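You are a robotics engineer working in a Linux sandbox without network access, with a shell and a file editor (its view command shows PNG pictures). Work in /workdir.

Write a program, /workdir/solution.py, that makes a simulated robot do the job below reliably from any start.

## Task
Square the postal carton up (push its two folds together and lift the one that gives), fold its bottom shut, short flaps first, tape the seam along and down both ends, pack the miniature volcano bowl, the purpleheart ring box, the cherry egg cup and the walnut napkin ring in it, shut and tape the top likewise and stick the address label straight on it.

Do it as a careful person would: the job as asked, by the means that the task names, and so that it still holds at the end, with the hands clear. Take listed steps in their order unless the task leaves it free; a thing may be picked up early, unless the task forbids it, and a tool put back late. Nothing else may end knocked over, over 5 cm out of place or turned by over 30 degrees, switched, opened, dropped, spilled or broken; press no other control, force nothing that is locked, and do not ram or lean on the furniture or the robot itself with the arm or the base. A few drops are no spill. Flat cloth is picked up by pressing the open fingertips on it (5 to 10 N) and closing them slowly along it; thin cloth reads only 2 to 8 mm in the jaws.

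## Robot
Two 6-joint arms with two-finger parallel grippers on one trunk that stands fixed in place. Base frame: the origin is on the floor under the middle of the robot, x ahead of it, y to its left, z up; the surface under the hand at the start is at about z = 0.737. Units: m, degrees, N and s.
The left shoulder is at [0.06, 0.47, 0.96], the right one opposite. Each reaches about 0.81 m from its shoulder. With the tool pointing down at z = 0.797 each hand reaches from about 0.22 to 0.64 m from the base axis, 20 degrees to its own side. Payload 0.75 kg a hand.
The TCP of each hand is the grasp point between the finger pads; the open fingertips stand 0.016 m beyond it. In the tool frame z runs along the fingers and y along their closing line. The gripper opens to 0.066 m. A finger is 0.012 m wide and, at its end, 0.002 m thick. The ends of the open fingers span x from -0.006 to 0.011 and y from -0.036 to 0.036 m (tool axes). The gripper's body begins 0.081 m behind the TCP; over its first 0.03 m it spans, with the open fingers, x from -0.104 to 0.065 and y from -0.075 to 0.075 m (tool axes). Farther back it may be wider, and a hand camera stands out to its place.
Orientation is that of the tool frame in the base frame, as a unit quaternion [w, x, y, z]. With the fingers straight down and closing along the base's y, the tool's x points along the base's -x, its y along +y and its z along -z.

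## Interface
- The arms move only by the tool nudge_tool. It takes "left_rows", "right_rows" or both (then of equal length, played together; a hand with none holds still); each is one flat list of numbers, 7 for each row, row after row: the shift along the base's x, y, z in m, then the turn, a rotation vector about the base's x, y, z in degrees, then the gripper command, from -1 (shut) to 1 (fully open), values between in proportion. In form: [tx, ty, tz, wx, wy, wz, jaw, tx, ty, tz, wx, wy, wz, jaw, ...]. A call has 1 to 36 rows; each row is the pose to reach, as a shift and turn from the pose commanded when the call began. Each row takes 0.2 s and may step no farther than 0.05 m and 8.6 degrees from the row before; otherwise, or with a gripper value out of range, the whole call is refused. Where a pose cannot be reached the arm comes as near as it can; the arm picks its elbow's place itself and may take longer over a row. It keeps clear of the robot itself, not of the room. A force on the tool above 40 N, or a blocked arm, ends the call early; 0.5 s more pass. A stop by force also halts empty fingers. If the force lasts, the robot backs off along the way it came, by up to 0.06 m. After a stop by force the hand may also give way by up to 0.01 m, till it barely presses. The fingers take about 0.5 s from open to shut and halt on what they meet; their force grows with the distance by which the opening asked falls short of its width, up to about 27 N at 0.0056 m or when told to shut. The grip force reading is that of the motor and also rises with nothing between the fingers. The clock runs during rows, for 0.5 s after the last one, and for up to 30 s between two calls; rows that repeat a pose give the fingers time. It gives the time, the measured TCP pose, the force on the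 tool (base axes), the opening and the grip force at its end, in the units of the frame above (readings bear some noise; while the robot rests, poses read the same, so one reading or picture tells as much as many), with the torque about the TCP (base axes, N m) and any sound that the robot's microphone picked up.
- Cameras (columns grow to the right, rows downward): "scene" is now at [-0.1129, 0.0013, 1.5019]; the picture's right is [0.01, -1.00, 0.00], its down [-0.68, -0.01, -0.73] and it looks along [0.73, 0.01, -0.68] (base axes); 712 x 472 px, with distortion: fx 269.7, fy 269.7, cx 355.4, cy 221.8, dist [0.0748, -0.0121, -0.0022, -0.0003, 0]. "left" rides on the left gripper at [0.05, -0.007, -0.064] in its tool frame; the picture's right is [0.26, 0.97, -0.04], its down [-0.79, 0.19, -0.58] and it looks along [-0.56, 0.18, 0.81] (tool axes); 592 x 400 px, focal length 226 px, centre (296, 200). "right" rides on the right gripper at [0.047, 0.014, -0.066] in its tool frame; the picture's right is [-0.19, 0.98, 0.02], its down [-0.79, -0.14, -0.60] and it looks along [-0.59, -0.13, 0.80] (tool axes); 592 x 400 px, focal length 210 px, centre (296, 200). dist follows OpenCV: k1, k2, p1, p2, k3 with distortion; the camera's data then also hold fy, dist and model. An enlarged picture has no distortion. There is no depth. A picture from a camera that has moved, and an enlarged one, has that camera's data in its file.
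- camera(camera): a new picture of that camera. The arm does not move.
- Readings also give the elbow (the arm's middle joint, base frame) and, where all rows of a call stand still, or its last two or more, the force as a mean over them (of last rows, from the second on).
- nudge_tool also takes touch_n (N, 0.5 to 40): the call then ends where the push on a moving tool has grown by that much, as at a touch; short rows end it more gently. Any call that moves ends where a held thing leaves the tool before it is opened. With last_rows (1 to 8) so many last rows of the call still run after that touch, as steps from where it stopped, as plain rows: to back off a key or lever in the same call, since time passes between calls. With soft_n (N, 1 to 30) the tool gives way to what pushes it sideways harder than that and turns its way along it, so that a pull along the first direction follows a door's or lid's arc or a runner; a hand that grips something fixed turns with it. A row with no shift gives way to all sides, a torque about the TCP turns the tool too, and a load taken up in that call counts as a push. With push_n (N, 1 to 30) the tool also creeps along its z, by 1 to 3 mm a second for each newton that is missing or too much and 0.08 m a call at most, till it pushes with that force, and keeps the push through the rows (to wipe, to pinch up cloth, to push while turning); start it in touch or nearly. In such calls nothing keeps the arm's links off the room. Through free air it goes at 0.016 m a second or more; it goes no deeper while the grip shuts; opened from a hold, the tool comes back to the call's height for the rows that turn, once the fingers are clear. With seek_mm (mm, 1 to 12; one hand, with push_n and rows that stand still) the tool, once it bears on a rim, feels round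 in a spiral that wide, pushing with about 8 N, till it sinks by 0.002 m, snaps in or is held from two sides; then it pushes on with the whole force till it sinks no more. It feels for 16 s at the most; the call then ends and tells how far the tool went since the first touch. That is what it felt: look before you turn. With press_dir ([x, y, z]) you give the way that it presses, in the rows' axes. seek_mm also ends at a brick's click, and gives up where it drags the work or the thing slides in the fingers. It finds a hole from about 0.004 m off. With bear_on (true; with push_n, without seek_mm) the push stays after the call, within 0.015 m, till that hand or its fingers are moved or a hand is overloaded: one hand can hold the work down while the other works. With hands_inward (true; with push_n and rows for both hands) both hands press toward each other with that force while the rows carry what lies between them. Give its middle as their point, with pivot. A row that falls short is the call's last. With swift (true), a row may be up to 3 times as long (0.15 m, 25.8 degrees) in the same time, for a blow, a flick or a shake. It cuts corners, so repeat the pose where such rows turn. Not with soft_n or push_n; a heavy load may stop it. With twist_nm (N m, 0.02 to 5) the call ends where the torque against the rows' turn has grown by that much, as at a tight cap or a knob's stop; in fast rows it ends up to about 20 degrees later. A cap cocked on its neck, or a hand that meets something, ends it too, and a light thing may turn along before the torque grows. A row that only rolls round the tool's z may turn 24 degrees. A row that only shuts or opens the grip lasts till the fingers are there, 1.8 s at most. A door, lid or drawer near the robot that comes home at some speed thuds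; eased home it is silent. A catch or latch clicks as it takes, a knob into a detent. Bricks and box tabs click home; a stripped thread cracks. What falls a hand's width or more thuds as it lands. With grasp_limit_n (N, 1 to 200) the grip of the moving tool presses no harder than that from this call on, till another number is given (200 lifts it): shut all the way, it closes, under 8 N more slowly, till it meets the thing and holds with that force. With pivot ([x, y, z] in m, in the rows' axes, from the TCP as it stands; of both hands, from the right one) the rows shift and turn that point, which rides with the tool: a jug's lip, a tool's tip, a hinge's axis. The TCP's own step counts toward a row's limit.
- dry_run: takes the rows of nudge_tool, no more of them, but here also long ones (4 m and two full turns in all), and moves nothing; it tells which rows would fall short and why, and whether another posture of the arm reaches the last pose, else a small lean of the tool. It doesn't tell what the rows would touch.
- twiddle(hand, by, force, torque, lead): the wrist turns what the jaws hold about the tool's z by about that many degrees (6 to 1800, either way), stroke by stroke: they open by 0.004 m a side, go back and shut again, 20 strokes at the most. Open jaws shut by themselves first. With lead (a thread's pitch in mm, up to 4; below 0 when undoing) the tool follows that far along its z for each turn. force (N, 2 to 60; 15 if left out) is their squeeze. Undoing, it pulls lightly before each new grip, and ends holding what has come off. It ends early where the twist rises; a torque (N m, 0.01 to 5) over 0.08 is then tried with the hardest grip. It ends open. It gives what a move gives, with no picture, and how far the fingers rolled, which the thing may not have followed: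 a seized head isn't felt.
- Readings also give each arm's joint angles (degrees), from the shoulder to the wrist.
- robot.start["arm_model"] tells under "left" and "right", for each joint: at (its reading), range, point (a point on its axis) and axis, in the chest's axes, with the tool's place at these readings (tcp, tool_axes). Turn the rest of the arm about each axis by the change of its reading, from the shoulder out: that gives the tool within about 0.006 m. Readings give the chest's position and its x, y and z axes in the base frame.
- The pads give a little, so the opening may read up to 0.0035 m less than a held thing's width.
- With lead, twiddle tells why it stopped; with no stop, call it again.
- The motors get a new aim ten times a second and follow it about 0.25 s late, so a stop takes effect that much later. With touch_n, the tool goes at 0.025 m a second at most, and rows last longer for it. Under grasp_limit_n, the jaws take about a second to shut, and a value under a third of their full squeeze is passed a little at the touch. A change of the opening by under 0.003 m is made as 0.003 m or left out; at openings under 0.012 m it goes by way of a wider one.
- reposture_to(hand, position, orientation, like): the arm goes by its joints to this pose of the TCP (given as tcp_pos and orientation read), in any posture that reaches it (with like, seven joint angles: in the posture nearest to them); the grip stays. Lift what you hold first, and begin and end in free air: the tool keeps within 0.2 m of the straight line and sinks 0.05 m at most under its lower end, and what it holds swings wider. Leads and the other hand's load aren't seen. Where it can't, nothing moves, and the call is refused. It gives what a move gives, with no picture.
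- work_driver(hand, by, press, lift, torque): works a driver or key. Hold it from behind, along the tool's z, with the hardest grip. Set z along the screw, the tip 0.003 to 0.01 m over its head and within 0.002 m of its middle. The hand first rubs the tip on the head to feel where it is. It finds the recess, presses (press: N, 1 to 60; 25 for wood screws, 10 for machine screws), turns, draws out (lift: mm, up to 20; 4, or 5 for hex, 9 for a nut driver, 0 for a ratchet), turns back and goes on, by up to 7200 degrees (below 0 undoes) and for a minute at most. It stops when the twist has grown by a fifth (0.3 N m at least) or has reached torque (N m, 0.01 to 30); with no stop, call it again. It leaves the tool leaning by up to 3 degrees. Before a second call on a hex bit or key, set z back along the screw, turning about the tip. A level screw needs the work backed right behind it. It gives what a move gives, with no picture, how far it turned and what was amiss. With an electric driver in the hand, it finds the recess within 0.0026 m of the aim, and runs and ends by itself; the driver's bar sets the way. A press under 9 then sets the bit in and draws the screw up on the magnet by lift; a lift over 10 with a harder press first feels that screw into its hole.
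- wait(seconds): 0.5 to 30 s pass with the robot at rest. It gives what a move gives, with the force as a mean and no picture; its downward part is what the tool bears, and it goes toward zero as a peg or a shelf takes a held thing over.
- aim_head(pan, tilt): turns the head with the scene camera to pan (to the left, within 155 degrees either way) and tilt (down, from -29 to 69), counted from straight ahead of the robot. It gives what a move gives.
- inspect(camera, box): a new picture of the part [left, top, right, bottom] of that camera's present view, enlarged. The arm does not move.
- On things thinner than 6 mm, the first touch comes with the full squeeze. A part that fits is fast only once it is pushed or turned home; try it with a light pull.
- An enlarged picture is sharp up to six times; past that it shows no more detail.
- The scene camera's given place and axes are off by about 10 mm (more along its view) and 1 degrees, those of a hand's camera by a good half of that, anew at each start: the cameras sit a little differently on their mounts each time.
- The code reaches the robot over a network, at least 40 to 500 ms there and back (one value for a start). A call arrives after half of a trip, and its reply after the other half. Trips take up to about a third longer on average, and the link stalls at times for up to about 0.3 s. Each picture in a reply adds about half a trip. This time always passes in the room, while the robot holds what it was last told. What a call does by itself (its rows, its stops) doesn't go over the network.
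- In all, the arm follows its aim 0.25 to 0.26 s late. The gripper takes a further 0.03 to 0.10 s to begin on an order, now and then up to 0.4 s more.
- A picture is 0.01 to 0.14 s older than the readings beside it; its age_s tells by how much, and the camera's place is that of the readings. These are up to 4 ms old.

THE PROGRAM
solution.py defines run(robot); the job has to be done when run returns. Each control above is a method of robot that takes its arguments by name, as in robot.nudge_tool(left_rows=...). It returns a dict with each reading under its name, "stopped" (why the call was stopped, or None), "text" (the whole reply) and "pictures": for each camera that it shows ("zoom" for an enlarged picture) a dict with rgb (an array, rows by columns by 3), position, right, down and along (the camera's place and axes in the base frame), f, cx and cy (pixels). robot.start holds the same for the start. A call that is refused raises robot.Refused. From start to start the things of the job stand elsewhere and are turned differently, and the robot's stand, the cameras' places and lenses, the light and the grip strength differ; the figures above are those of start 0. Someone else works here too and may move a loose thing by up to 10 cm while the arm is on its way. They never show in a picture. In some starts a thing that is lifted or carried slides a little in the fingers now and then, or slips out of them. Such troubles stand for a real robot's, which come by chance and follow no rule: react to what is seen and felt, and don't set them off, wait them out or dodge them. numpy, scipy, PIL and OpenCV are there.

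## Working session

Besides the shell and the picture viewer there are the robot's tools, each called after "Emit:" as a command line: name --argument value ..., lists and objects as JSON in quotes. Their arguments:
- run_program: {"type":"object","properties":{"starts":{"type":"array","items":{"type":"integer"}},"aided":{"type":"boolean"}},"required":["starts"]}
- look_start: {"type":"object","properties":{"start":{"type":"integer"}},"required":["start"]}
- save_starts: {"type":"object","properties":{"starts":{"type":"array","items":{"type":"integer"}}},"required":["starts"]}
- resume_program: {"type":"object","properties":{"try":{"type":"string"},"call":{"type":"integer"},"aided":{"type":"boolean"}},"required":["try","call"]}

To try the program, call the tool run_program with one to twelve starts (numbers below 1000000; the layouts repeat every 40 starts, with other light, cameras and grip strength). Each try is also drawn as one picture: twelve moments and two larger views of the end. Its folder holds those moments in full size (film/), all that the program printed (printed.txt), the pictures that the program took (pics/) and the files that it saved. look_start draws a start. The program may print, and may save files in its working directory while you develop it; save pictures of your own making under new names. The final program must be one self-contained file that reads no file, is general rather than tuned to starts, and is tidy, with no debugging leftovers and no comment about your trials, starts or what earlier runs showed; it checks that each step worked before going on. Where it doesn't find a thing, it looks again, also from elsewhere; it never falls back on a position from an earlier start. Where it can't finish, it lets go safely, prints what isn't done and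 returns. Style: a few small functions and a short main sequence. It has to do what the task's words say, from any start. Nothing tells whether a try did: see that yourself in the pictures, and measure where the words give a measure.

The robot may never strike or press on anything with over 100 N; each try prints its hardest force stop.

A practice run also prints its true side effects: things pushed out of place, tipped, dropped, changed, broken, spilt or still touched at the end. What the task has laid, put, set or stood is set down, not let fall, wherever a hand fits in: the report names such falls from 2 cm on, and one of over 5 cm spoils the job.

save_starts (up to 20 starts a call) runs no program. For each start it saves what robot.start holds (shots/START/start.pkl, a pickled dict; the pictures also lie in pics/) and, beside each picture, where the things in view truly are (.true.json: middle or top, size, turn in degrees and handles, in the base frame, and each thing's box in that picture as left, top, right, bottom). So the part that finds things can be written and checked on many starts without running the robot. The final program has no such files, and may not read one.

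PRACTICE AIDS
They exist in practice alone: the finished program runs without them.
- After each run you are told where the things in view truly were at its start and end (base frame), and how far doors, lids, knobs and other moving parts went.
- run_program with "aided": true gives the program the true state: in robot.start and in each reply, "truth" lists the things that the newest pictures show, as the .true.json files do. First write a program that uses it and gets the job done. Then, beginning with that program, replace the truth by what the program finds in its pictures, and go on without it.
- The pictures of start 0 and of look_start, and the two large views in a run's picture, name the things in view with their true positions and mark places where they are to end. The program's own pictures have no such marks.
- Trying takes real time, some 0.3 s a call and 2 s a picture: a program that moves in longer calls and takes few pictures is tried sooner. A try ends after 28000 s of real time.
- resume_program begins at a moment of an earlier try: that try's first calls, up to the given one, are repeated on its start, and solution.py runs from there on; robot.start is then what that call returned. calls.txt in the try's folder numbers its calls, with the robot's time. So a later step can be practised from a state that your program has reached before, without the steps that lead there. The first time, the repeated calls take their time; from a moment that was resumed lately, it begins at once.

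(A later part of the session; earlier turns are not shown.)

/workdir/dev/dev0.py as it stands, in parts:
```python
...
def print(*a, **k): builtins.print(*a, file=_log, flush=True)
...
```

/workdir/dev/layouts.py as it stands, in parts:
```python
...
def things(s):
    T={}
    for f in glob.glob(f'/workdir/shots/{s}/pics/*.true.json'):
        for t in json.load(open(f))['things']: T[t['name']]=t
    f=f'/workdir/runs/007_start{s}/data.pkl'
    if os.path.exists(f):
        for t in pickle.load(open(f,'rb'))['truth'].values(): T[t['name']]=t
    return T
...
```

```bash
cd /workdir/dev; for f in dev0.py fl.py gun0.py e2.py long0.py mk.sh last.sh res.py rc.py; do echo "#### $f"; cat $f; done
```

```text
#### dev0.py

import json, pickle, builtins, traceback
_calls = open('calls.pkl', 'wb'); _log = open('log.txt', 'w')
np.set_printoptions(precision=4, suppress=True, linewidth=200)
def print(*a, **k): builtins.print(*a, file=_log, flush=True)
def V(*a): return np.array(a, float)
def fmt(v): return ' '.join(f'{x:.0f}' for x in v)
import io
STATE = None; _states = open('states.pkl', 'wb')
class _Pk(pickle.Pickler):
    def persistent_id(self, o):
        return o.__name__ if isinstance(o, type) and globals().get(o.__name__) is o else None
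class _Un(pickle.Unpickler):
    def persistent_load(self, k): return globals()[k]
_Rig = Rig
class Rig(_Rig):
    verbose = True
    def __init__(self, robot):
        self.truth = {}; self.n = 0
        super().__init__(robot)
        self.note(robot.start)
        pickle.dump({k: v for k, v in robot.start.items() if k != 'pictures'}, open('start.pkl', 'wb'))
        for a in (self.left, self.right):
            j = SHUT if robot.start[a.side + '_grip_force'] > 8 else a.gap / .033 - 1
            a.goal = a.goal._replace(jaw=min(j, 1)); a.sent = a.sent._replace(jaw=min(j, 1))
        if STATE: self.__dict__.update(_Un(io.BytesIO(STATE)).load()); self.note(robot.start)
    def dump(self):
        b = io.BytesIO(); _Pk(b).dump({k: v for k, v in self.__dict__.items() if k not in ('robot', 'cam', 'verbose')})
        pickle.dump((self.n, b.getvalue()), _states); _states.flush()
    def note(self, r):
        tr = r.get("truth")
        if tr:
            for t in (tr['things'] if isinstance(tr, dict) else tr):
                t['n'] = self.n
                self.truth[t['name'].replace('postal carton ', '').replace('red tape', 'tape')] = t
    def call(self, name, **kw):
        self.dump(); self.n += 1
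        r = super().call(name, **kw); self.note(r)
        pickle.dump((name, kw, {k: v for k, v in r.items() if k != 'pictures'}), _calls); _calls.flush()
        self.dump()
        if name not in ('inspect', 'camera'):
            extra = [l[:190] for l in r['text'].split('\n') if l and not l.startswith(('left_', 'right_', 'left joints', 'right joints', 'chest', 'head', 'clock', 'stops so far'))]
            if extra: print('  !', self.n, extra)
        return r
    def play(self, poses, free, options):
        for a in poses:
            q = a.q; worst = 99; sing = 99
            for P in poses[a]:
                q2 = joints(a.side, P.p, P.R, q); worst = min(worst, margin(q2)); q = q if q2 is None else q2; sing = min(sing, abs(q[5]))
            if worst < 1 or sing < 10: print('  !! limit', self.n + 1, a.side, round(worst), 'sing', round(sing), fmt(q))
        ok = super().play(poses, free, options)
        self.dump()
        if self.verbose:
            for a in poses: self.say(a)
        return ok
    def say(self, a):
        print(f"[{self.n}] {a.side[0]} tip {fmt(a.tip*1000)} err {fmt((a.p-a.goal.p)*1000)} rot {fmt(rotvec(a.R@a.goal.R.T))} F {fmt(a.force)} gap {a.gap*1000:.1f} q {fmt(a.q[[0,1,3,4,5,6]])}")
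    def show(self, *keys):
        for k, t in self.truth.items():
            if t['n'] == self.n and any(s in k for s in keys):
                print('  T', self.n, k, {a: b for a, b in t.items() if a not in ('name', 'box', 'n')})
def _project(cam, P):
    d = np.asarray(P, float) - cam['position']
    x, y, z = d @ cam['right'], d @ cam['down'], d @ cam['along']
    x, y = x / z, y / z
    if 'dist' in cam:
        k1, k2, p1, p2, k3 = cam['dist']; r2 = x * x + y * y; s = 1 + k1 * r2 + k2 * r2 * r2 + k3 * r2 ** 3
        x, y = x * s + 2 * p1 * x * y + p2 * (r2 + 2 * x * x), y * s + p1 * (r2 + 2 * y * y) + 2 * p2 * x * y
    return np.stack([cam['cx'] + cam['f'] * x, cam['cy'] + cam.get('fy', cam['f']) * y], -1)
def zoom(g, P, half):
    if not hasattr(g, 'cam'): g.cam = g.call('camera', camera='scene')['pictures']['scene']
    c = _project(g.cam, P); h = half * g.cam['f'] / ((P - g.cam['position']) @ g.cam['along'])
    return g.call('inspect', camera='scene', box=[int(c[0] - 1.5 * h), int(c[1] - h), int(c[0] + 1.5 * h), int(c[1] + h)])['pictures']['zoom']
def tell(g, keys=('postal carton', 'wall', 'flap')):
    out = []
    for k, t in g.truth.items():
        if t['n'] == g.n and any(s in k for s in keys):
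            out.append(''.join(w[0] for w in k.split()) + f":{t['now']:.0f}" if 'now' in t else f"{k} {t.get('centre')} yaw {t.get('yaw')} tilt {t.get('tilt')}")
    print('  T', g.n, ' '.join(sorted(out)))
def snap(g, P=None, half=0.2, keys=('postal carton', 'wall', 'flap')):
    zoom(g, V(.45, -.13, .83) if P is None else P, half); tell(g, keys)
def dirv(deg): return V(np.cos(np.radians(deg)), np.sin(np.radians(deg)), 0)
def lean(toward, deg): return -Z * np.cos(np.radians(deg)) + toward * np.sin(np.radians(deg))
def frame(g):
    t = g.truth['postal carton']; u = dirv(t['yaw']); return V(*t['centre'][:2], g.T), u, np.cross(Z, u)
def flat_axes(toward, deg, cam):
    side = np.cross(Z, toward); return tool_axes(lean(toward, deg), side * np.sign(side @ cam))
def gun_true(g, guess):
    from scipy.optimize import least_squares
    t = g.truth['tape gun']; c = V(*t['centre']); h = V(*t['handles'][0]) - c
    def res(w):
        R = Rot.from_rotvec(w).as_matrix() @ guess
        return np.r_[(R @ V(-.093, -.018, 0) - h) / .0006, (np.degrees(np.arccos(np.clip(R[2, 2], -1, 1))) - t['tilt']) / .4, (np.abs(R[2]) @ V(.307, .125, .058) - np.diff(t['foot_top_z'])) / .001, np.cross(R[:,1],g.right.R[:,1]) * 40]
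    return c, Rot.from_rotvec(min((least_squares(res, g.right.R[:,1]*k + 1e-3) for k in (-.7,0,.7)),key=lambda r:r.cost).x).as_matrix() @ guess
#### fl.py
def both(g,pairs,**k): return g.move(*map(list,zip(*pairs)),**k)
def hinge(g,name,end='bottom'):
    t=g.truth[f'{name} {end} flap']; m=V(*g.truth['inside']['top']); p=V(*t['pivot']); n=unit(np.cross(Z,t['axis'])); n*=np.sign(n@(m-p)); return p,n
def onflap(h,a,r,t=.004):
    p,n=h; a=np.radians(a); return p+r*(np.cos(a)*Z+np.sin(a)*n)+t*(np.sin(a)*Z-np.cos(a)*n)
up=lambda P,d: P._replace(p=P.p+d)
S0=V(.42,-.13,.88)
#### gun0.py
ROLLER=V(.141,-.05,0)
def gun_axes(d,phi):
    x=-Z*np.cos(np.radians(phi))+d*np.sin(np.radians(phi)); z=np.cross(Z,d)
    return np.column_stack([x,np.cross(z,x),z])
def measure(g,update=True):
    a=g.right
    if g.truth.get('tape gun',dict(n=0))['n']!=g.n: zoom(g,a.p,.12)
    if g.truth.get('tape gun',dict(n=0))['n']!=g.n: print('no gun'); return
    c,G=gun_true(g,a.R@g.G); o=a.R.T@(c+G@ROLLER-a.p); Gt=a.R.T@G
    if update: g.G=Gt; g.o=o
    B=np.column_stack([g.d,np.cross(Z,g.d),Z]); x=B.T@G[:,0]; z=B.T@G[:,2]
    print('  roller(box)',fmt(B.T@(c+G@ROLLER-g.m)*1000),'phi',fmt([np.degrees(np.arctan2(x[0],-x[2]))]),'skew,roll',fmt(np.degrees(z[[0,2]])),'in tool',fmt(o*1000),fmt(rotvec(Gt@np.diag([1,-1,-1.]))))
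def gun(g,s,h,phi,Fs=0,Fz=0,l=0):
    R=gun_axes(g.d,phi)@g.G.T; return Pose(g.m+s*g.d+h*Z+l*np.cross(Z,g.d)-R@g.o,R,None,Fs*g.d+(Fz+4.4)*Z)
#### e2.py
def folds(b,M,al,be,F,leans,off=-.015):
    u,v,w=M.T; a_,b_=np.radians([al,be])
    A=b+.21*(-np.cos(b_)*u+np.sin(b_)*w); C=b+.15*(np.cos(a_)*u+np.sin(a_)*w); d=unit(C-A)
    out=np.interp(al+be,[0,90,160],[0,.002,.005])
    ax=lambda s,l: tool_axes(s*u*np.sin(np.radians(l))-w*np.cos(np.radians(l)),-v)
    return tip_at(A-out*d+off*v,ax(1,leans[0]),SHUT,F*d),tip_at(C+out*d+off*v,ax(-1,leans[1]),SHUT,-F*d)
def both(g,pairs,**k): return g.move(*map(list,zip(*pairs)),**k)
def moved(P,R,about,shift): return P._replace(p=about+shift+R@(P.p-about),R=R@P.R,push=R@P.push)
def run(robot):
    g = Rig(robot); g.T=T=g.truth['postal carton']['foot_top_z'][0]
    g.call('aim_head', pan=-10, tilt=52)
    c,u,v=frame(g); M=np.column_stack([u,v,Z]); b=c+.105*u+.004*Z
    L,R=folds(b,M,2,0,0,(36,32))
    up=lambda P,d: P._replace(p=P.p+d)
    g.swing(up(L,.12*Z-.01*u),up(R,.12*Z+.01*u))
    g.move(up(L,.03*Z-.01*u),up(R,.03*Z+.01*u),free=True)
    g.move(up(L,-.002*Z-.01*u),up(R,.01*u),step=.01)
    L,R=folds(b,M,2,0,5,(36,32)); both(g,[(L,R)],step=.005)
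    both(g,[folds(b,M,14,0,9,(36,32)),folds(b,M,18,0,17,(36,32))],step=.008); snap(g)
    both(g,[folds(b,M,a,0,F,(36,l)) for a,F,l in((26,12,35),(36,8,40),(48,5,45),(60,4,50),(75,3,60))],step=.012); snap(g)
    both(g,[folds(b,M,a,be,F,l) for a,be,F,l in((80,8,3,(42,65)),(85,18,3,(55,70)),(92,28,3.5,(70,80)))],step=.012); snap(g,V(.42,-.13,.9))
    both(g,[folds(b,M,a,be,F,l) for a,be,F,l in((100,38,4,(85,88)),(110,45,4,(90,90)))],step=.012); snap(g,V(.42,-.13,.9))
    print('AC',norm(g.left.tip-g.right.tip))
    L,R=folds(b+.06*Z,M,85,45.4,2.5,(90,90)); both(g,[(L,R)],step=.012); snap(g,V(.42,-.13,.9))
    m=(L.p+R.p)/2; aim=V(.42,-.13,m[2])
    both(g,[[moved(P,turn(u,-90*t),m,(aim-m)*t) for P in (L,R)] for t in np.linspace(0,1,7)[1:]],step=.012,swing=4); snap(g,V(.42,-.13,.9))
#### long0.py
def run(robot):
    g = Rig(robot); T=g.T
    def rd(): g.call('camera',camera='scene'); tell(g,('flap','left wall','postal'))
    H=[hinge(g,'front'),hinge(g,'back')]; u=unit(hinge(g,'left')[1])
    def P(a,r,t=.004,F=0):
        return [tip_at(onflap(h,a,r,t),tool_axes(-Z+s*u*.8+h[1]*l,c),SHUT,F*unit(onflap(h,a,r,0)-onflap(h,a,r,1))) for h,s,l,c in zip(H,(1,-1),(.3,0),(-X,-X))]
    both(g,[P(0,.058,F=1),P(15,.058,F=6),P(45,.062,F=7)],step=.006); rd()
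    both(g,[P(70,.06,F=6),P(90,.055,F=6)],step=.006); g.call('wait',seconds=8); snap(g,S0)
    both(g,[P(70,.055),P(30,.08)],step=.015); snap(g,S0)
    g.move(right=Pose(g.right.p+.15*u+.03*Z))
    m=(hinge(g,'front')[0]+hinge(g,'back')[0])/2; u=unit(hinge(g,'left')[1])
    R=tool_axes(lean(u,35),u)
    g.swing(tip_at(m-.06*u+.08*Z,tool_axes(lean(u,35),-u),OPEN))
    g.move(tip_at(m-.06*u+.004*Z,g.left.goal.R,OPEN,-11*Z),step=.008); snap(g,S0)
#### mk.sh
#!/bin/bash
cd /workdir/dev; cat "$@" > ../solution.py; python3 -m py_compile ../solution.py
#### last.sh
#!/bin/bash
# usage: last.sh [cols] [width] [count] [pattern]
cd /workdir; d=$(ls -d runs/* | sort -V | tail -1); echo $d; cut -c1-220 $d/log.txt; tail -5 $d/printed.txt
dev/mont.py ${1:-3} ${2:-480} $(ls $d/pics/*.png | grep -v -e '/000_' -e _scene | grep -E "${4:-.}" | sort -V | tail -${3:-12})
#### res.py
#!/usr/bin/env python3
import sys,pickle,glob
d=glob.glob(f'/workdir/runs/{sys.argv[1]}*')[0]; f=open(d+'/states.pkl','rb'); S={}
while True:
    try: n,b=pickle.load(f); S[n]=b
    except EOFError: break
n=int(sys.argv[2]) if len(sys.argv)>2 else max(S)
open('/workdir/dev/st.py','w').write(f'\nSTATE={S[n]!r}\n'); print(d,n)
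#### rc.py
import pickle,glob
def calls(r):
    f=open(glob.glob(f'/workdir/runs/{r}*')[0]+'/calls.pkl','rb'); o=[]
    while True:
        try: o.append(pickle.load(f))
        except EOFError: return o
```

```bash
cd /workdir/dev; for f in mock.py tools.py mont.py layouts.py e3.py; do echo "#### $f"; cat $f; done; for r in 033 036 037 038 039; do echo "#### run $r"; sed -n '/^def run/,$p' ../runs/${r}*/solution.py; done; ls ../runs | tail -3
```

```text
#### mock.py
import sys,os,pickle,json,glob,numpy as np
os.chdir('/tmp'); S={}; exec(open('/workdir/solution.py').read(),S)
s=sys.argv[1]
class Refused(Exception): pass
class Mock:
    Refused=Refused
    def __init__(m):
        if len(sys.argv)>2:
            f=open(f'/workdir/runs/{s}/calls.pkl','rb'); tr={}; last={}
            for i in range(int(sys.argv[2])):
                try: r=pickle.load(f)[2]
                except EOFError: break
                last.update(r); t=r.get('truth') or []
                for x in (t['things'] if isinstance(t,dict) else t): tr[x['name']]=x
            m.start=dict(last,pictures=pickle.load(open('/workdir/shots/0/start.pkl','rb'))['pictures'],truth=list(tr.values()))
        else:
            m.start=pickle.load(open(f'/workdir/shots/{s}/start.pkl','rb'))
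            m.start['truth']=[t for f in glob.glob(f'/workdir/shots/{s}/pics/*.true.json') for t in json.load(open(f))['things']]
            if os.path.exists(f'/workdir/runs/007_start{s}/data.pkl'): m.start['truth']+=list(pickle.load(open(f'/workdir/runs/007_start{s}/data.pkl','rb'))['truth'].values())
        m.r=dict(m.start,text='',stopped=None); m.r['pictures']=dict(m.r['pictures'],zoom=m.r['pictures']['scene'])
    def nudge_tool(m,**k):
        L=sys._getframe(3).f_locals
        for a,P in L['rows'].items():
            q=a.q
            for x,_ in P[:L['count']]:
                q2=S['joints'](a.side,x.p,x.R,q); q=q if q2 is None else q2
            m.r.update({a.side+'_tcp_pos':x.p,a.side+'_orientation':np.roll(S['Rot'].from_matrix(x.R).as_quat(),1),a.side+'_joint angles':q,a.side+'_finger_gap':max(.004,(x.jaw+1)*.033)})
        return dict(m.r)
    def __getattr__(m,n): return lambda **k: dict(m.r)
S['run'](Mock()); os.system("grep '!!' log.txt | cut -c1-150 | head -20; echo mock done")
#### tools.py
import sys, json, glob, numpy as np, cv2
sys.path.insert(0,'/workdir/dev')
from PIL import Image
X,Y,Z=np.eye(3)
def project(cam, P):
    d = np.asarray(P, float) - cam['position']
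    x, y, z = d @ cam['right'], d @ cam['down'], d @ cam['along']
    x, y = x / z, y / z
    if 'dist' in cam:
        k1, k2, p1, p2, k3 = cam['dist']; r2 = x * x + y * y; s = 1 + k1 * r2 + k2 * r2 * r2 + k3 * r2 ** 3
        x, y = x * s + 2 * p1 * x * y + p2 * (r2 + 2 * x * x), y * s + p1 * (r2 + 2 * y * y) + 2 * p2 * x * y
    return np.stack([cam['cx'] + cam['f'] * x, cam['cy'] + cam.get('fy', cam['f']) * y], -1)
def load(f):
    c={k:(np.array(v) if isinstance(v,list) else v) for k,v in json.load(open(f.replace('.png','.json'))).items()}
    c['rgb']=np.array(Image.open(f).convert('RGB')); return c
def rect(cam,o,a,b,ra,rb,res,grid=0.02,gamma=0.7):
    A,B=np.meshgrid(np.arange(ra[0],ra[1],res),np.arange(rb[0],rb[1],res))
    uv=project(cam,o+A[...,None]*a+B[...,None]*b).astype(np.float32)
    im=cv2.remap(cam['rgb'],uv[...,0],uv[...,1],cv2.INTER_LINEAR)
    im=(255*(im/255.)**gamma).astype(np.uint8)
    if grid:
        ov=im.copy()
        for k in range(int(np.ceil(ra[0]/grid)),int(ra[1]/grid)+1):
            x=int(round((k*grid-ra[0])/res)); cv2.line(ov,(x,0),(x,im.shape[0]),(0,255,255),1); cv2.putText(im,str(round(k*grid*1000)),(x+1,10),0,0.35,(255,255,0))
        for k in range(int(np.ceil(rb[0]/grid)),int(rb[1]/grid)+1):
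            y=int(round((k*grid-rb[0])/res)); cv2.line(ov,(0,y),(im.shape[1],y),(0,255,255),1); cv2.putText(im,str(round(k*grid*1000)),(0,y-1),0,0.35,(255,255,0))
        im=cv2.addWeighted(im,0.75,ov,0.25,0)
    return im
def save(im,f='/workdir/pics/m.png'): Image.fromarray(im).save(f)
#### mont.py
#!/usr/bin/env python3
import sys, glob, os
from PIL import Image, ImageDraw
# usage: mont.py cols width files...
cols, w = int(sys.argv[1]), int(sys.argv[2]); fs = sys.argv[3:]
h = w*2//3
rows = (len(fs)+cols-1)//cols
W = Image.new('RGB', (w*cols, h*rows))
for i, f in enumerate(fs):
    im = Image.open(f).convert('RGB'); im.thumbnail((w,h)) if im.width>=w else None
    if im.width<w and im.height<h:
        s=min(w/im.width,h/im.height); im=im.resize((int(im.width*s),int(im.height*s)))
    im = im.point(lambda v: int(255*(v/255)**0.75))
    ImageDraw.Draw(im).text((3,3), os.path.basename(f), fill=(255,255,0))
    W.paste(im, (w*(i%cols), h*(i//cols)))
W.save('/workdir/pics/m.png')
#### layouts.py
import pickle,json,glob,os,numpy as np,cv2
def things(s):
    T={}
    for f in glob.glob(f'/workdir/shots/{s}/pics/*.true.json'):
        for t in json.load(open(f))['things']: T[t['name']]=t
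    f=f'/workdir/runs/007_start{s}/data.pkl'
    if os.path.exists(f):
        for t in pickle.load(open(f,'rb'))['truth'].values(): T[t['name']]=t
    return T
if __name__=='__main__':
  W=np.full((5*190,4*370,3),255,np.uint8); names=set()
  for s in range(20):
    T=things(s); im=W[s//4*190:s//4*190+190,s%4*370:s%4*370+370]; names|=set(T)
    px=lambda p:(int((.55-p[1])*300),int((.8-p[0])*300))
    for x in np.arange(.2,.8,.1): cv2.line(im,px((x,.55)),px((x,-.65)),(225,)*3)
    for y in np.arange(-.6,.55,.1): cv2.line(im,px((.2,y)),px((.78,y)),(150,)*3 if abs(y)<.01 else (225,)*3)
    def box(c,sz,yaw,col):
        u=np.array([np.cos(np.radians(yaw)),np.sin(np.radians(yaw))]); v=np.array([-u[1],u[0]])
        cv2.polylines(im,[np.array([px(np.array(c[:2])+a*u*sz[0]/2+b*v*sz[1]/2) for a,b in((1,1),(1,-1),(-1,-1),(-1,1))])],True,col)
    for n,t in T.items():
        if n=='postal carton':
            y=np.radians(t['yaw']); box(np.array(t['centre'][:2])+.075*np.array([np.cos(y),np.sin(y)]),(.36,.251),t['yaw'],(160,100,0))
        elif 'postal' in n or 'size' not in t: continue
        elif any(k in n for k in('bowl','ring','cup')): cv2.circle(im,px(t['centre']),7,(0,160,0),-1)
        else: box(t['centre'],t['size'],t.get('yaw',0),(255,0,0) if 'gun' in n else (0,0,255) if 'label' in n else (0,0,0))
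    cv2.putText(im,str(s),(3,14),0,.5,(0,0,0))
  cv2.imwrite('/workdir/pics/m.png',W[...,::-1]); print([n for n in names if 'postal' not in n])
#### e3.py
def run(robot):
    g = Rig(robot); T=g.T; g.verbose=False
    def look(s=-.1): snap(g,g.m+s*g.d,.08,('postal',)); measure(g); g.say(g.right)
    h=-.025
    for phi,tr in ((0,((-.115,3),(-.10,5),(-.09,6))),(40,((-.118,2),(-.11,4),(-.105,6)))):
        g.move(right=gun(g,-.135,h,phi),step=.008); measure(g); o=g.o; G=g.G
        for s,F in tr:
            g.o=o; g.G=G; g.move(right=gun(g,s,h,phi,F),step=.005); look()
        g.o=o; g.G=G; g.move(right=gun(g,-.14,h,phi),step=.008)
    look()
#### run 033
def run(robot):
    g = Rig(robot); T=g.T
    def rd(): g.call('camera',camera='scene'); tell(g,('bottom flap','left wall','postal'))
    H=[hinge(g,'left'),hinge(g,'right')]
    P=lambda a,r,l,t=.004:[tip_at(onflap(h,a,r,t),flat_axes(h[1],l,-X),SHUT) for h in H]
    g.verbose=False
    both(g,[P(130,.04,25),P(90,.04,30),P(30,.05,30),P(-60,.04,40),P(-150,.04,40)],step=.015); rd()
    H=[hinge(g,'left'),hinge(g,'right')]; m=(H[0][0]+H[1][0])/2; yaw=np.degrees(np.arctan2(H[0][1][1],H[0][1][0]))
    W=lambda m,yaw,F,o=0:[tip_at(m-.025*Z-s*(.110+o)*dirv(yaw),tool_axes(lean(s*dirv(yaw),45),Z),OPEN,s*F*dirv(yaw)) for s in (1,-1)]
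    both(g,[W(m+.1*Z,yaw,0,.04)]); both(g,[W(m,yaw,0,.02)],free=True); both(g,[W(m,yaw,3)],step=.006); rd()
    m2=V(.39,-.10,m[2]); both(g,[W(m+.02*Z,yaw,3),W(m2+.02*Z,-65,3)],step=.008,swing=3); snap(g,S0)
    both(g,[W(m2-.003*Z,-65,3),W(m2,-65,0,.03)],step=.006); rd()
    H=[hinge(g,'left'),hinge(g,'right')]; g.verbose=True
    both(g,[W(m2+.12*Z,-65,0,.03),P(0,.08,35)],free=True)
    both(g,[P(90,.04,30),P(130,.045,20),P(170,.048,0)],step=.01); g.call('wait',seconds=8); snap(g,S0)
    both(g,[P(130,.04,20),P(90,.04,30),P(20,.11,35)],step=.015); rd()
    H=[hinge(g,'front'),hinge(g,'back')]; u=unit(hinge(g,'left')[1])
    P=lambda a,r,l,t=.004:[tip_at(onflap(h,a,r,t),tool_axes(-Z+s*u*.7+h[1]*l,-X),SHUT) for h,s in zip(H,(1,-1))]
    g.move(*P(0,.12,.5,.03),free=True)
    g.move(*P(0,.06,.5,.03),free=True)
    both(g,[P(0,.06,.5),P(20,.06,.5)],step=.006); snap(g,S0)
    both(g,[P(45,.055,.4)],step=.006); snap(g,S0)
    both(g,[P(70,.05,.3),P(90,.05,.2)],step=.006); snap(g,S0)
    both(g,[P(105,.05,.2)],step=.006); g.call('wait',seconds=8); snap(g,S0)
    both(g,[P(70,.05,.3),P(20,.06,.3)],step=.015); snap(g,S0)
#### run 036
def run(robot):
    g = Rig(robot); T=g.T
    g.m=(hinge(g,'front')[0]+hinge(g,'back')[0])/2+.002*Z; g.d=hinge(g,'right')[1]; t=dict(centre=[.492,-.449],yaw=5)
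    gx=dirv(t['yaw']); gy=np.cross(Z,gx); o=V(*t['centre'][:2],T)
    H=o-.05*gx-.017*gy+.029*Z; gx2=dirv(t['yaw']+3); R=tool_axes(lean(gx2,0),gx2); z=R[:,2]; g.G=turn(Y,-30)@R.T@np.column_stack([gx,gy,Z]); g.o=V(.165,.033,.1)
    g.swing(right=tip_at(H-.08*z+.03*Z,R,.6))
    g.move(right=tip_at(H+.022*z,R),free=True)
    g.move(right=Pose(jaw=SHUT),hold=2); snap(g,H,.15,('gun',)); measure(g)
    R2=tool_axes(-Z,gx2)
    g.move(right=tip_at(H+.22*Z,R2,None,4.4*Z),step=.02); snap(g,H+.2*Z,.2,('gun',)); measure(g)
    g.swing(right=tip_at(H+.25*Z,DOWN)); measure(g)
    g.move(right=gun(g,-.17,.0,0)); snap(g,V(.42,-.2,1.0),.25,('gun',)); measure(g)
#### run 037
def run(robot):
    g = Rig(robot); T=g.T; g.G=turn(Y,-47)@np.diag([1,-1,-1.]); measure(g)
    E=g.m-.1*g.d
    def look(P=E): snap(g,P,.11,('postal','bottom flap')); measure(g,False); print([k for k,t in g.truth.items() if t['n']==g.n and 'flap' not in k and 'wall' not in k])
    g.move(right=gun(g,-.17,.0,0)); measure(g)
    g.move(right=gun(g,-.14,-.04,0),free=True); look()
    g.move(right=gun(g,-.122,-.04,0,2),step=.005); look()
    g.move(right=gun(g,-.122,-.01,0,2),step=.005); look()
    g.move(right=[gun(g,-.122,0,0,2),gun(g,-.118,.009,0,2,-2),gun(g,-.11,.012,0,1,-4),gun(g,-.07,.012,0,1,-4)],step=.005); look()
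    g.move(right=[gun(g,-.07,.06,0)],step=.005); look()
#### run 038
def run(robot):
    g = Rig(robot); T=g.T; g.verbose=False
    def look(s=0): snap(g,g.m+s*g.d,.11,('postal','t bottom flap','k bottom flap')); measure(g,False); g.say(g.right)
    g.move(right=[gun(g,-.122,0.004,0,1),gun(g,-.116,.014,0,1),gun(g,-.10,.014,0,1,-1),gun(g,-.09,.012,0,1,-4)],step=.005); look(-.05)
    g.move(right=[gun(g,-.05,.012,0,1,-4)],step=.005); look(-.05)
    g.move(right=[gun(g,0,.012,0,1,-4)],step=.005); look()
    n=np.cross(Z,g.d); L=g.left
    g.move(Pose(L.goal.p+.05*Z+.02*g.d),step=.01); look()
    R=tool_axes(lean(-dirv(155),45),Z*-1); P=g.m+.058*n+.04*g.d
    g.move(tip_at(P+.04*Z,R,SHUT),free=True); g.move(tip_at(P+.002*Z,R,SHUT,-8*Z),step=.008); g.say(L)
    g.move(right=[gun(g,.06,.012,0,1,-4)],step=.005); look(.05)
    g.move(right=[gun(g,.11,.012,0,1,-4)],step=.005); look(.05)
#### run 039
def run(robot):
    g = Rig(robot); T=g.T; g.verbose=False
    def look(s=.11): snap(g,g.m+s*g.d,.08,('postal',)); measure(g,False); g.say(g.right)
    n=np.cross(Z,g.d); L=g.left
    g.move(Pose(L.goal.p+.03*Z),step=.01)
    R=tool_axes(lean(-dirv(160),60),Z*-1); P=g.m+.062*n-.05*g.d
    g.move(tip_at(P+.03*Z,R,SHUT),free=True); g.move(tip_at(P+.004*Z,R,SHUT,-8*Z),step=.008); g.say(L)
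    g.move(right=[gun(g,.10,.012,0,0,-4)],step=.005); look()
    for s,h,F,Fz in ((.112,.010,-1,-2),(.118,.004,-1.5,-1),(.121,-.004,-2,0),(.121,-.012,-2,0),(.121,-.02,-2,0)):
        g.move(right=[gun(g,s,h,0,F,Fz)],step=.004); look()
    g.move(right=[gun(g,.16,-.02,0)],step=.006); look()
    g.move(right=[gun(g,.16,.1,0)],step=.01); look()
039_start18
040_start18
041_start18
```

View /workdir/start0/pics/000_scene.png

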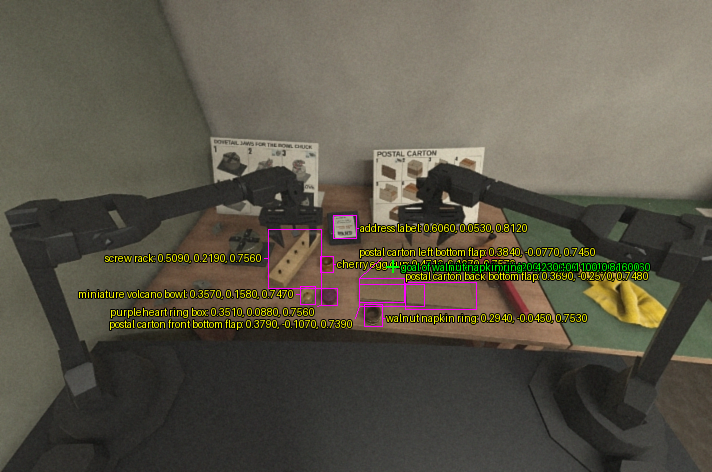

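```bash
cd /workdir/dev; python3 layouts.py; cp ../pics/m.png ../pics/lay.png; ls ../runs/041_start18 ../runs/041_start18/film; python3 - <<'E'
from layouts import things
T=things(18)
for k,t in T.items(): print(k,{a:b for a,b in t.items() if a not in('name','box')})
E
```

```text
['address label', 'dovetail jaw', 'chuck jaws leaflet', 'walnut napkin ring', 'purpleheart ring box', 'miniature volcano bowl', 'screw rack', 'jaw screw', 'label feeder', 'red hex key', 'red tape gun', 'cherry egg cup', 'duster', 'carton leaflet']
../runs/041_start18:
calls.pkl
calls.txt
film
film.png
log.txt
pics
printed.txt
solution.py
start.pkl
states.pkl

../runs/041_start18/film:
00_318s.png
01_318s.png
02_326s.png
03_326s.png
04_326s.png
05_326s.png
06_344s.png
07_344s.png
08_344s.png
09_344s.png
10_345s.png
11_345s.png
postal carton {'centre': [0.412, -0.072, 0.746], 'size': [0.21, 0.101, 0.004], 'yaw': -111.0, 'tilt': 0, 'foot_top_z': [0.744, 0.747], 'n': 39}
miniature volcano bowl {'centre': [0.454, 0.081, 0.755], 'size': [0.058, 0.043, 0.022], 'yaw': 130.0, 'tilt': 0, 'foot_top_z': [0.744, 0.766], 'n': 39}
postal carton inside {'top': [0.37, -0.057, 0.822], 'size': [0.198, 0.138], 'yaw': -111.0, 'n': 39}
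purpleheart ring box {'centre': [0.403, 0.127, 0.764], 'size': [0.044, 0.044, 0.041], 'yaw': -103.0, 'tilt': 0, 'foot_top_z': [0.744, 0.785], 'n': 39}
cherry egg cup {'centre': [0.287, 0.081, 0.763], 'size': [0.043, 0.042, 0.038], 'yaw': 120.0, 'tilt': 0, 'foot_top_z': [0.744, 0.782], 'n': 39}
walnut napkin ring {'centre': [0.451, 0.211, 0.761], 'size': [0.048, 0.048, 0.034], 'yaw': -16.0, 'tilt': 0, 'foot_top_z': [0.744, 0.778], 'n': 39}
address label {'centre': [0.581, 0.16, 0.819], 'size': [0.076, 0.114, 0.0], 'yaw': -106.0, 'tilt': 0, 'foot_top_z': [0.818, 0.82], 'n': 39}
postal carton back bottom flap {'centre': [0.276, -0.181, 0.755], 'handles': [[0.236, -0.202, 0.755]], 'moves': 'turns', 'axis': [-0.35, -0.93, 0.0], 'pivot': [0.311, -0.195, 0.755], 'now': 0.0, 'shut_open': [90.0, 0.0], 'n': 39}
postal carton back wall {'centre': [0.359, -0.213, 0.755], 'moves': 'turns', 'axis': [-0.93, 0.35, 0.0], 'pivot': [0.321, -0.311, 0.753], 'now': 178.0, 'shut_open': [90.0, 0.0], 'n': 39}
postal carton front bottom flap {'centre': [0.329, -0.041, 0.746], 'handles': [[0.313, 0.001, 0.746]], 'moves': 'turns', 'axis': [0.35, 0.93, 0.0], 'pivot': [0.364, -0.054, 0.746], 'now': 0.0, 'shut_open': [90.0, 0.0], 'n': 39}
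postal carton left bottom flap {'centre': [0.343, -0.014, 0.752], 'handles': [[0.307, -0.026, 0.753]], 'moves': 'turns', 'axis': [-0.35, -0.93, 0.03], 'pivot': [0.379, -0.028, 0.752], 'now': 0.0, 'shut_open': [90.0, 0.0], 'n': 39}
postal carton left wall {'centre': [0.423, -0.044, 0.752], 'moves': 'turns', 'axis': [-0.93, 0.35, 0.0], 'pivot': [0.396, -0.114, 0.753], 'now': 2.0, 'shut_open': [90.0, 0.0], 'n': 33}
jaw screw {'centre': [0.414, 0.303, 0.778], 'size': [0.01, 0.01, 0.018], 'yaw': -169.0, 'tilt': 0, 'foot_top_z': [0.769, 0.787], 'n': 39}
postal carton back top flap {'centre': [0.442, -0.244, 0.755], 'handles': [[0.47, -0.255, 0.755]], 'moves': 'turns', 'axis': [0.35, 0.93, 0.0], 'pivot': [0.406, -0.231, 0.755], 'now': 0.0, 'shut_open': [90.0, 0.0], 'n': 33}
postal carton front top flap {'centre': [0.495, -0.104, 0.746], 'handles': [[0.523, -0.115, 0.746]], 'moves': 'turns', 'axis': [-0.35, -0.93, 0.0], 'pivot': [0.459, -0.09, 0.746], 'now': 0.0, 'shut_open': [90.0, 0.0], 'n': 33}
dovetail jaw {'centre': [0.291, 0.53, 0.757], 'size': [0.035, 0.064, 0.027], 'yaw': -14.0, 'tilt': 0, 'foot_top_z': [0.744, 0.771], 'n': 39}
duster {'centre': [0.416, -0.724, 0.761], 'corners': [[0.305, -0.82, 0.752], [0.503, -0.775, 0.763], [0.481, -0.65, 0.766], [0.292, -0.691, 0.761]], 'top_z': 0.808, 'own_corners': [[0.462, -0.696, 0.745], [0.503, -0.775, 0.763], [0.306, -0.779, 0.744], [0.394, -0.633, 0.745]], 'lies_open': 0.31, 'n': 5}
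red hex key {'centre': [0.557, 0.332, 0.801], 'size': [0.072, 0.016, 0.106], 'yaw': -79.0, 'tilt': 0, 'foot_top_z': [0.748, 0.854], 'n': 39}
screw rack {'centre': [0.459, 0.312, 0.762], 'size': [0.06, 0.24, 0.037], 'yaw': -79.0, 'tilt': 0, 'foot_top_z': [0.744, 0.781], 'n': 39}
postal carton right bottom flap {'centre': [0.269, -0.211, 0.748], 'handles': [[0.249, -0.178, 0.747]], 'moves': 'turns', 'axis': [0.35, 0.93, -0.03], 'pivot': [0.304, -0.224, 0.748], 'now': -0.0, 'shut_open': [90.0, 0.0], 'n': 6}
postal carton left top flap {'centre': [0.502, -0.074, 0.752], 'handles': [[0.53, -0.085, 0.752]], 'moves': 'turns', 'axis': [0.35, 0.93, -0.03], 'pivot': [0.466, -0.061, 0.752], 'now': 0.0, 'shut_open': [90.0, 0.0], 'n': 33}
label feeder {'centre': [0.606, 0.153, 0.781], 'size': [0.12, 0.118, 0.075], 'yaw': -106.0, 'tilt': 0, 'foot_top_z': [0.744, 0.819], 'n': 11}
red tape gun {'centre': [0.492, -0.449, 0.773], 'size': [0.307, 0.125, 0.058], 'yaw': 5.0, 'tilt': 0, 'foot_top_z': [0.744, 0.802], 'handles': [[0.401, -0.475, 0.773]], 'n': 30}
```

View /workdir/pics/lay.png

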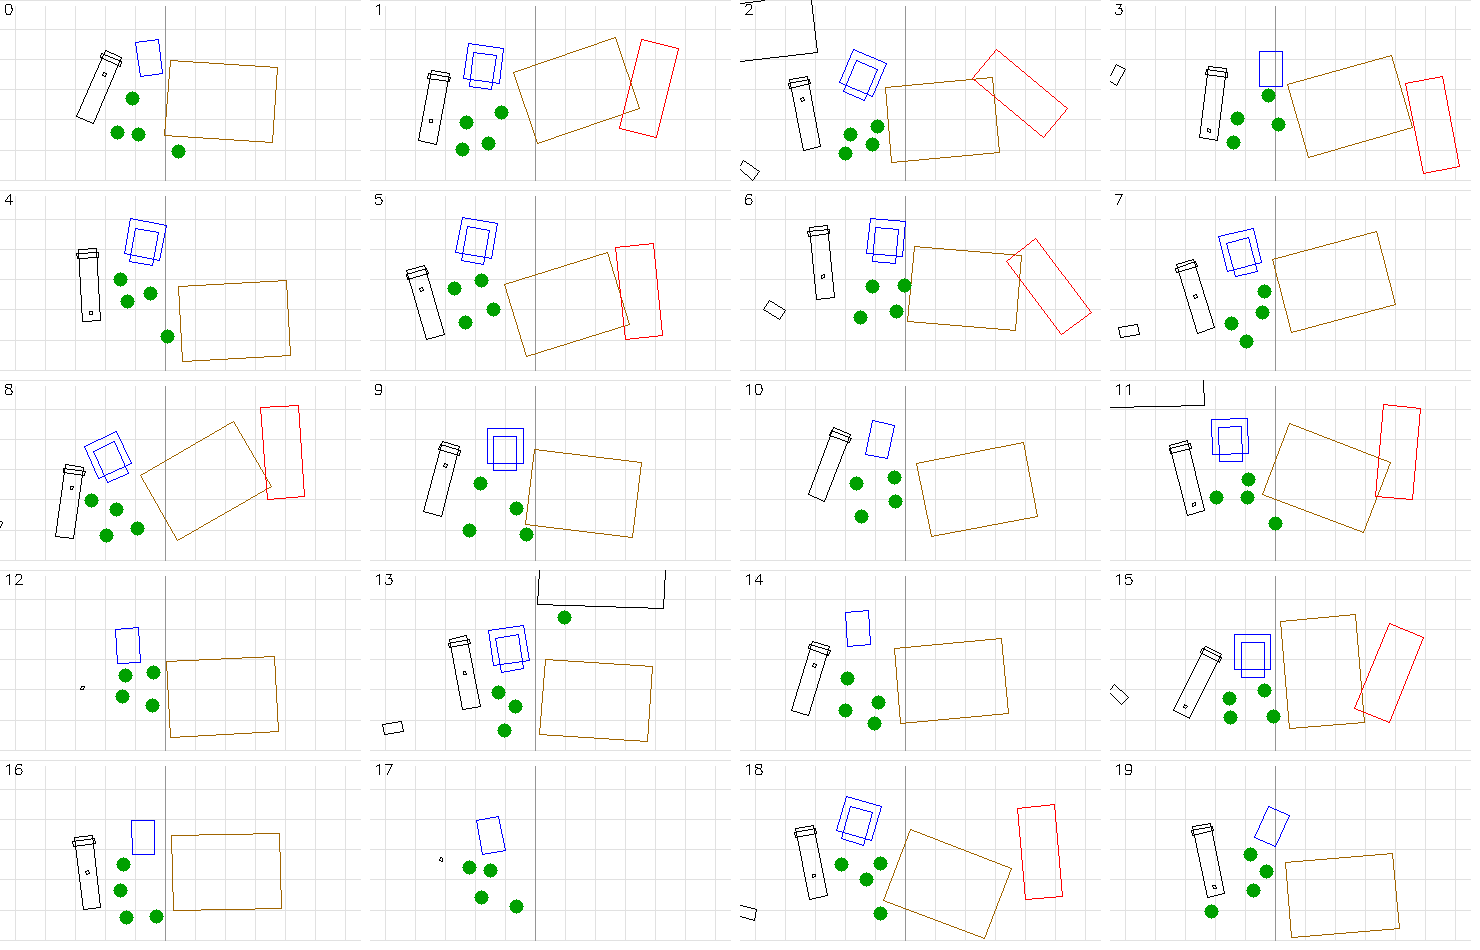

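```bash
cd /workdir; ls runs/038_start18/pics runs/039_start18/pics | grep png | tr '\n' ' '; ls pics; dev/mont.py 2 700 runs/038_start18/film/0[58]* runs/039_start18/film/06* $(ls runs/041_start18/pics/*zoom.png | head -2 | tail -1)
```

```text
184_zoom.png 186_scene.png 187_zoom.png 189_zoom.png 191_zoom.png 193_zoom.png 197_zoom.png 200_zoom.png 200_zoom.png 205_scene.png 206_zoom.png 208_zoom.png 210_zoom.png 212_zoom.png 214_zoom.png 216_zoom.png 218_zoom.png 221_zoom.png lay.png
m.png
m2.png
```

View /workdir/pics/m.png

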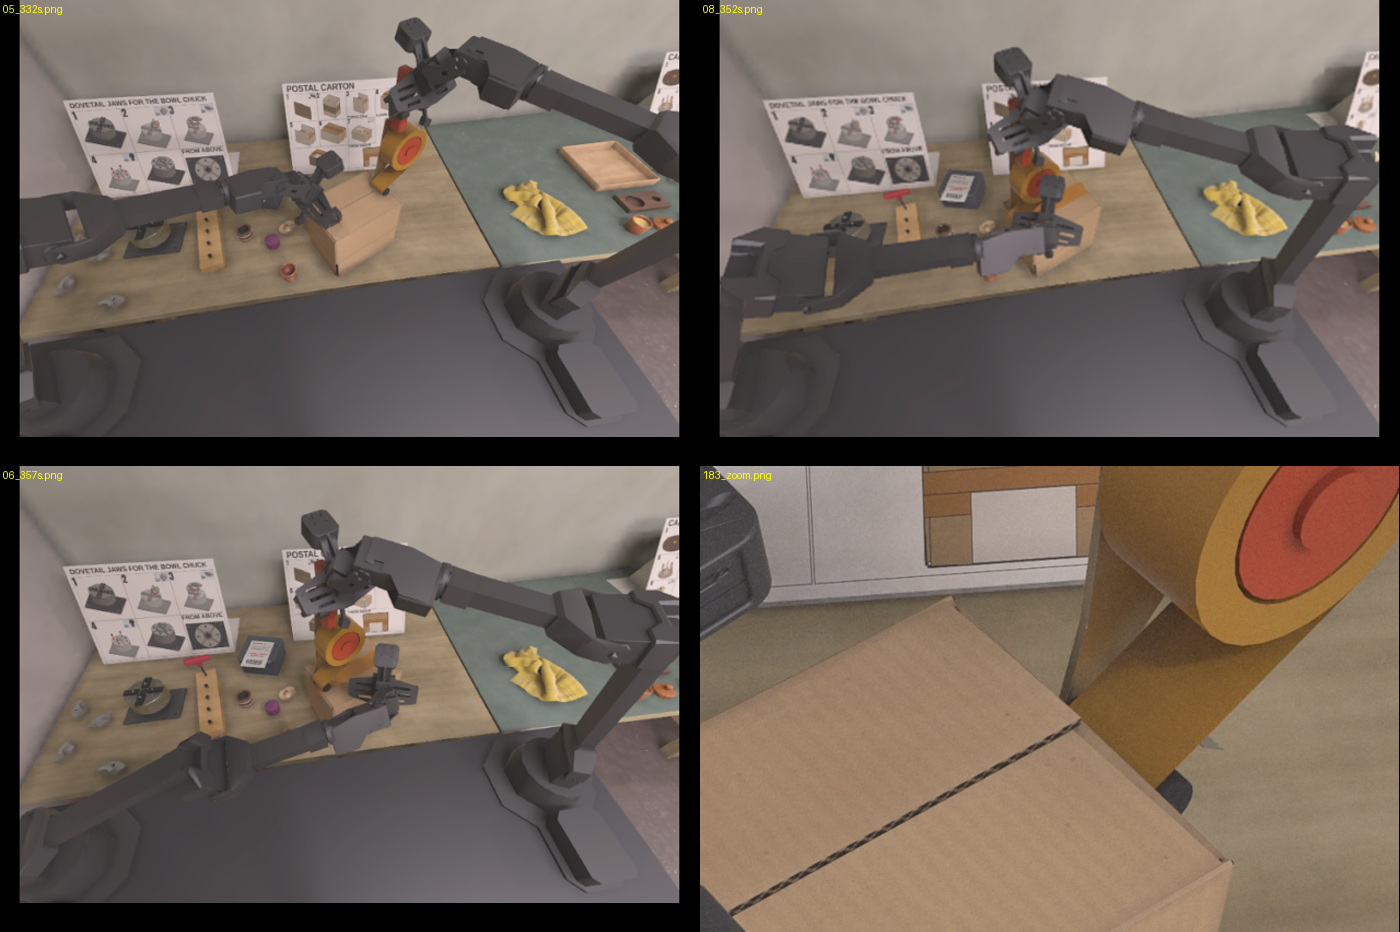

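```bash
cd /workdir; ls runs | head -8; ls runs/001*/pics runs/002*/pics | grep png | tr '\n' ' '; dev/mont.py 4 350 $(ls runs/001*/pics/*zoom.png | head -12)
```

```text
002_start1
003_start0
004_start0
005_start0
006_start0
007_start1
007_start11
007_start13
000_left.png 000_right.png 000_scene.png ls: cannot access 'runs/001*/pics': No such file or directory
ls: cannot access 'runs/001*/pics/*zoom.png': No such file or directory
Traceback (most recent call last):
AttributeError: '_idat' object has no attribute 'fileno'

During handling of the above exception, another exception occurred:

Traceback (most recent call last):
  File "/workdir/dev/mont.py", line 16, in <module>
    W.save('/workdir/pics/m.png')
    ~~~~~~^^^^^^^^^^^^^^^^^^^^^^^
ValueError: cannot write empty image
```

View /workdir/pics/m.png

```bash
cd /workdir; ls runs/00[3-6]*/pics | grep -E 'png|:' | tr '\n' ' '; dev/mont.py 4 300 $(ls runs/003*/pics/*zoom.png | head -12)
```

```text
runs/003_start0/pics: 000_left.png 000_right.png 000_scene.png 003_scene.png 004_zoom.png 005_zoom.png 006_zoom.png 007_zoom.png 008_zoom.png runs/004_start0/pics: 000_left.png 000_right.png 000_scene.png 003_right.png 004_zoom.png 007_zoom.png 011_zoom.png 013_zoom.png 017_zoom.png 022_zoom.png runs/005_start0/pics: 000_left.png 000_right.png 000_scene.png 006_scene.png 007_zoom.png 009_zoom.png 012_zoom.png 014_zoom.png runs/006_start0/pics: 000_left.png 000_right.png 000_scene.png 013_scene.png 014_zoom.png 016_zoom.png 024_zoom.png 025_right.png 026_left.png 
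```

View /workdir/pics/m.png

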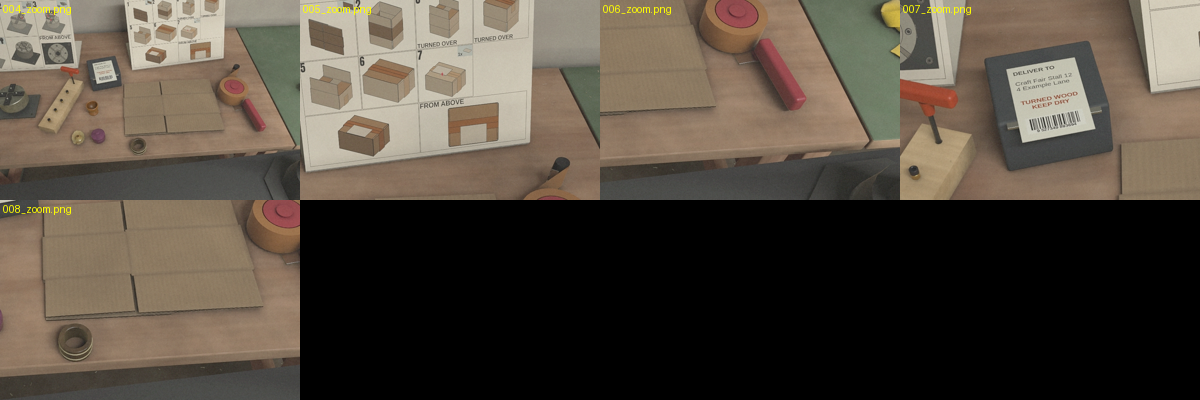

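View /workdir/runs/003_start0/pics/005_zoom.png

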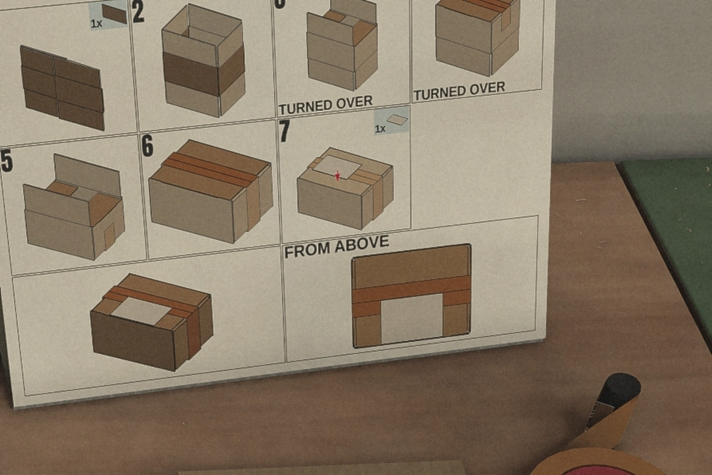

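```bash
cd /workdir; sed -n '/^def run/,$p' runs/007_start1/solution.py; ls runs/007_start1/pics | grep png | tr '\n' ' '; dev/mont.py 3 480 $(ls runs/007_start1/pics/*zoom.png | tail -6)
```

```text
def run(robot):
    g = Rig(robot); data=[]
    def mv(**k):
        r=g.move(**k)
        data.append(dict(r={a:b for a,b in r.items() if a!='pictures'},aim={a.side:(a.aim_p,a.aim_R) for a in (g.left,g.right)}))
    def pic(box):
        r=g.call('inspect',camera='scene',box=box); data.append(dict(pic=r['pictures']['zoom'],pose={a.side:(a.p,a.R,a.gap) for a in (g.left,g.right)}))
    g.call('aim_head', pan=-10, tilt=52)
    mv(left=[(g.left.p*V(1,1,0)+1.1*Z,DOWN),(V(.25,.5,1.1), DOWN)], right=[(g.right.p*V(1,1,0)+1.1*Z,DOWN),(V(.25,-.62,1.1), DOWN)])
    pic([200,120,530,340])
    pic([250,160,400,300]); pic([350,160,500,300])
    for x,y,z in ((.33,-.02,.9),(.5,-.02,.9),(.5,-.22,.9),(.33,-.22,.9),(.35,-.1,1.1)):
        mv(left=(V(x,y+.08,z),tool_axes(lean(-Y,35),-X)),right=(V(x,y-.08,z),tool_axes(lean(Y,25),-X)))
        c=project(data[1]['pic'],V(x,y,z)); k=data[1]['pic']
        s=robot.start['pictures']['scene']; c=(c-[k['cx'],k['cy']])*s['f']/k['f']+[s['cx'],s['cy']]
        pic([int(c[0]-75),int(c[1]-50),int(c[0]+75),int(c[1]+50)])
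    rng=np.random.default_rng(int(g.left.force[0]*1000)%1000)
    for i in range(8):
        w={}
        for a,s in ((g.left,1),(g.right,-1)):
            w[a.side]=(V(.38,.27*s,1.03)+rng.uniform(-.09,.09,3),Rot.from_rotvec(rng.uniform(-.4,.4,3)).as_matrix()@tool_axes(lean(-Y*s,20),-X))
        mv(**w,step=[.04,.01][i%2])
        mv(left=(None,),right=(None,),hold=3)
        mv(**{a.side:(a.aim_p+rng.uniform(-.01,.01,3),) for a in (g.left,g.right)})
    pickle.dump(dict(data=data,truth=g.truth,start=robot.start),open('data.pkl','wb'))
000_left.png 000_right.png 000_scene.png 004_zoom.png 005_zoom.png 006_zoom.png 008_zoom.png 011_zoom.png 013_zoom.png 015_zoom.png 018_zoom.png 
```

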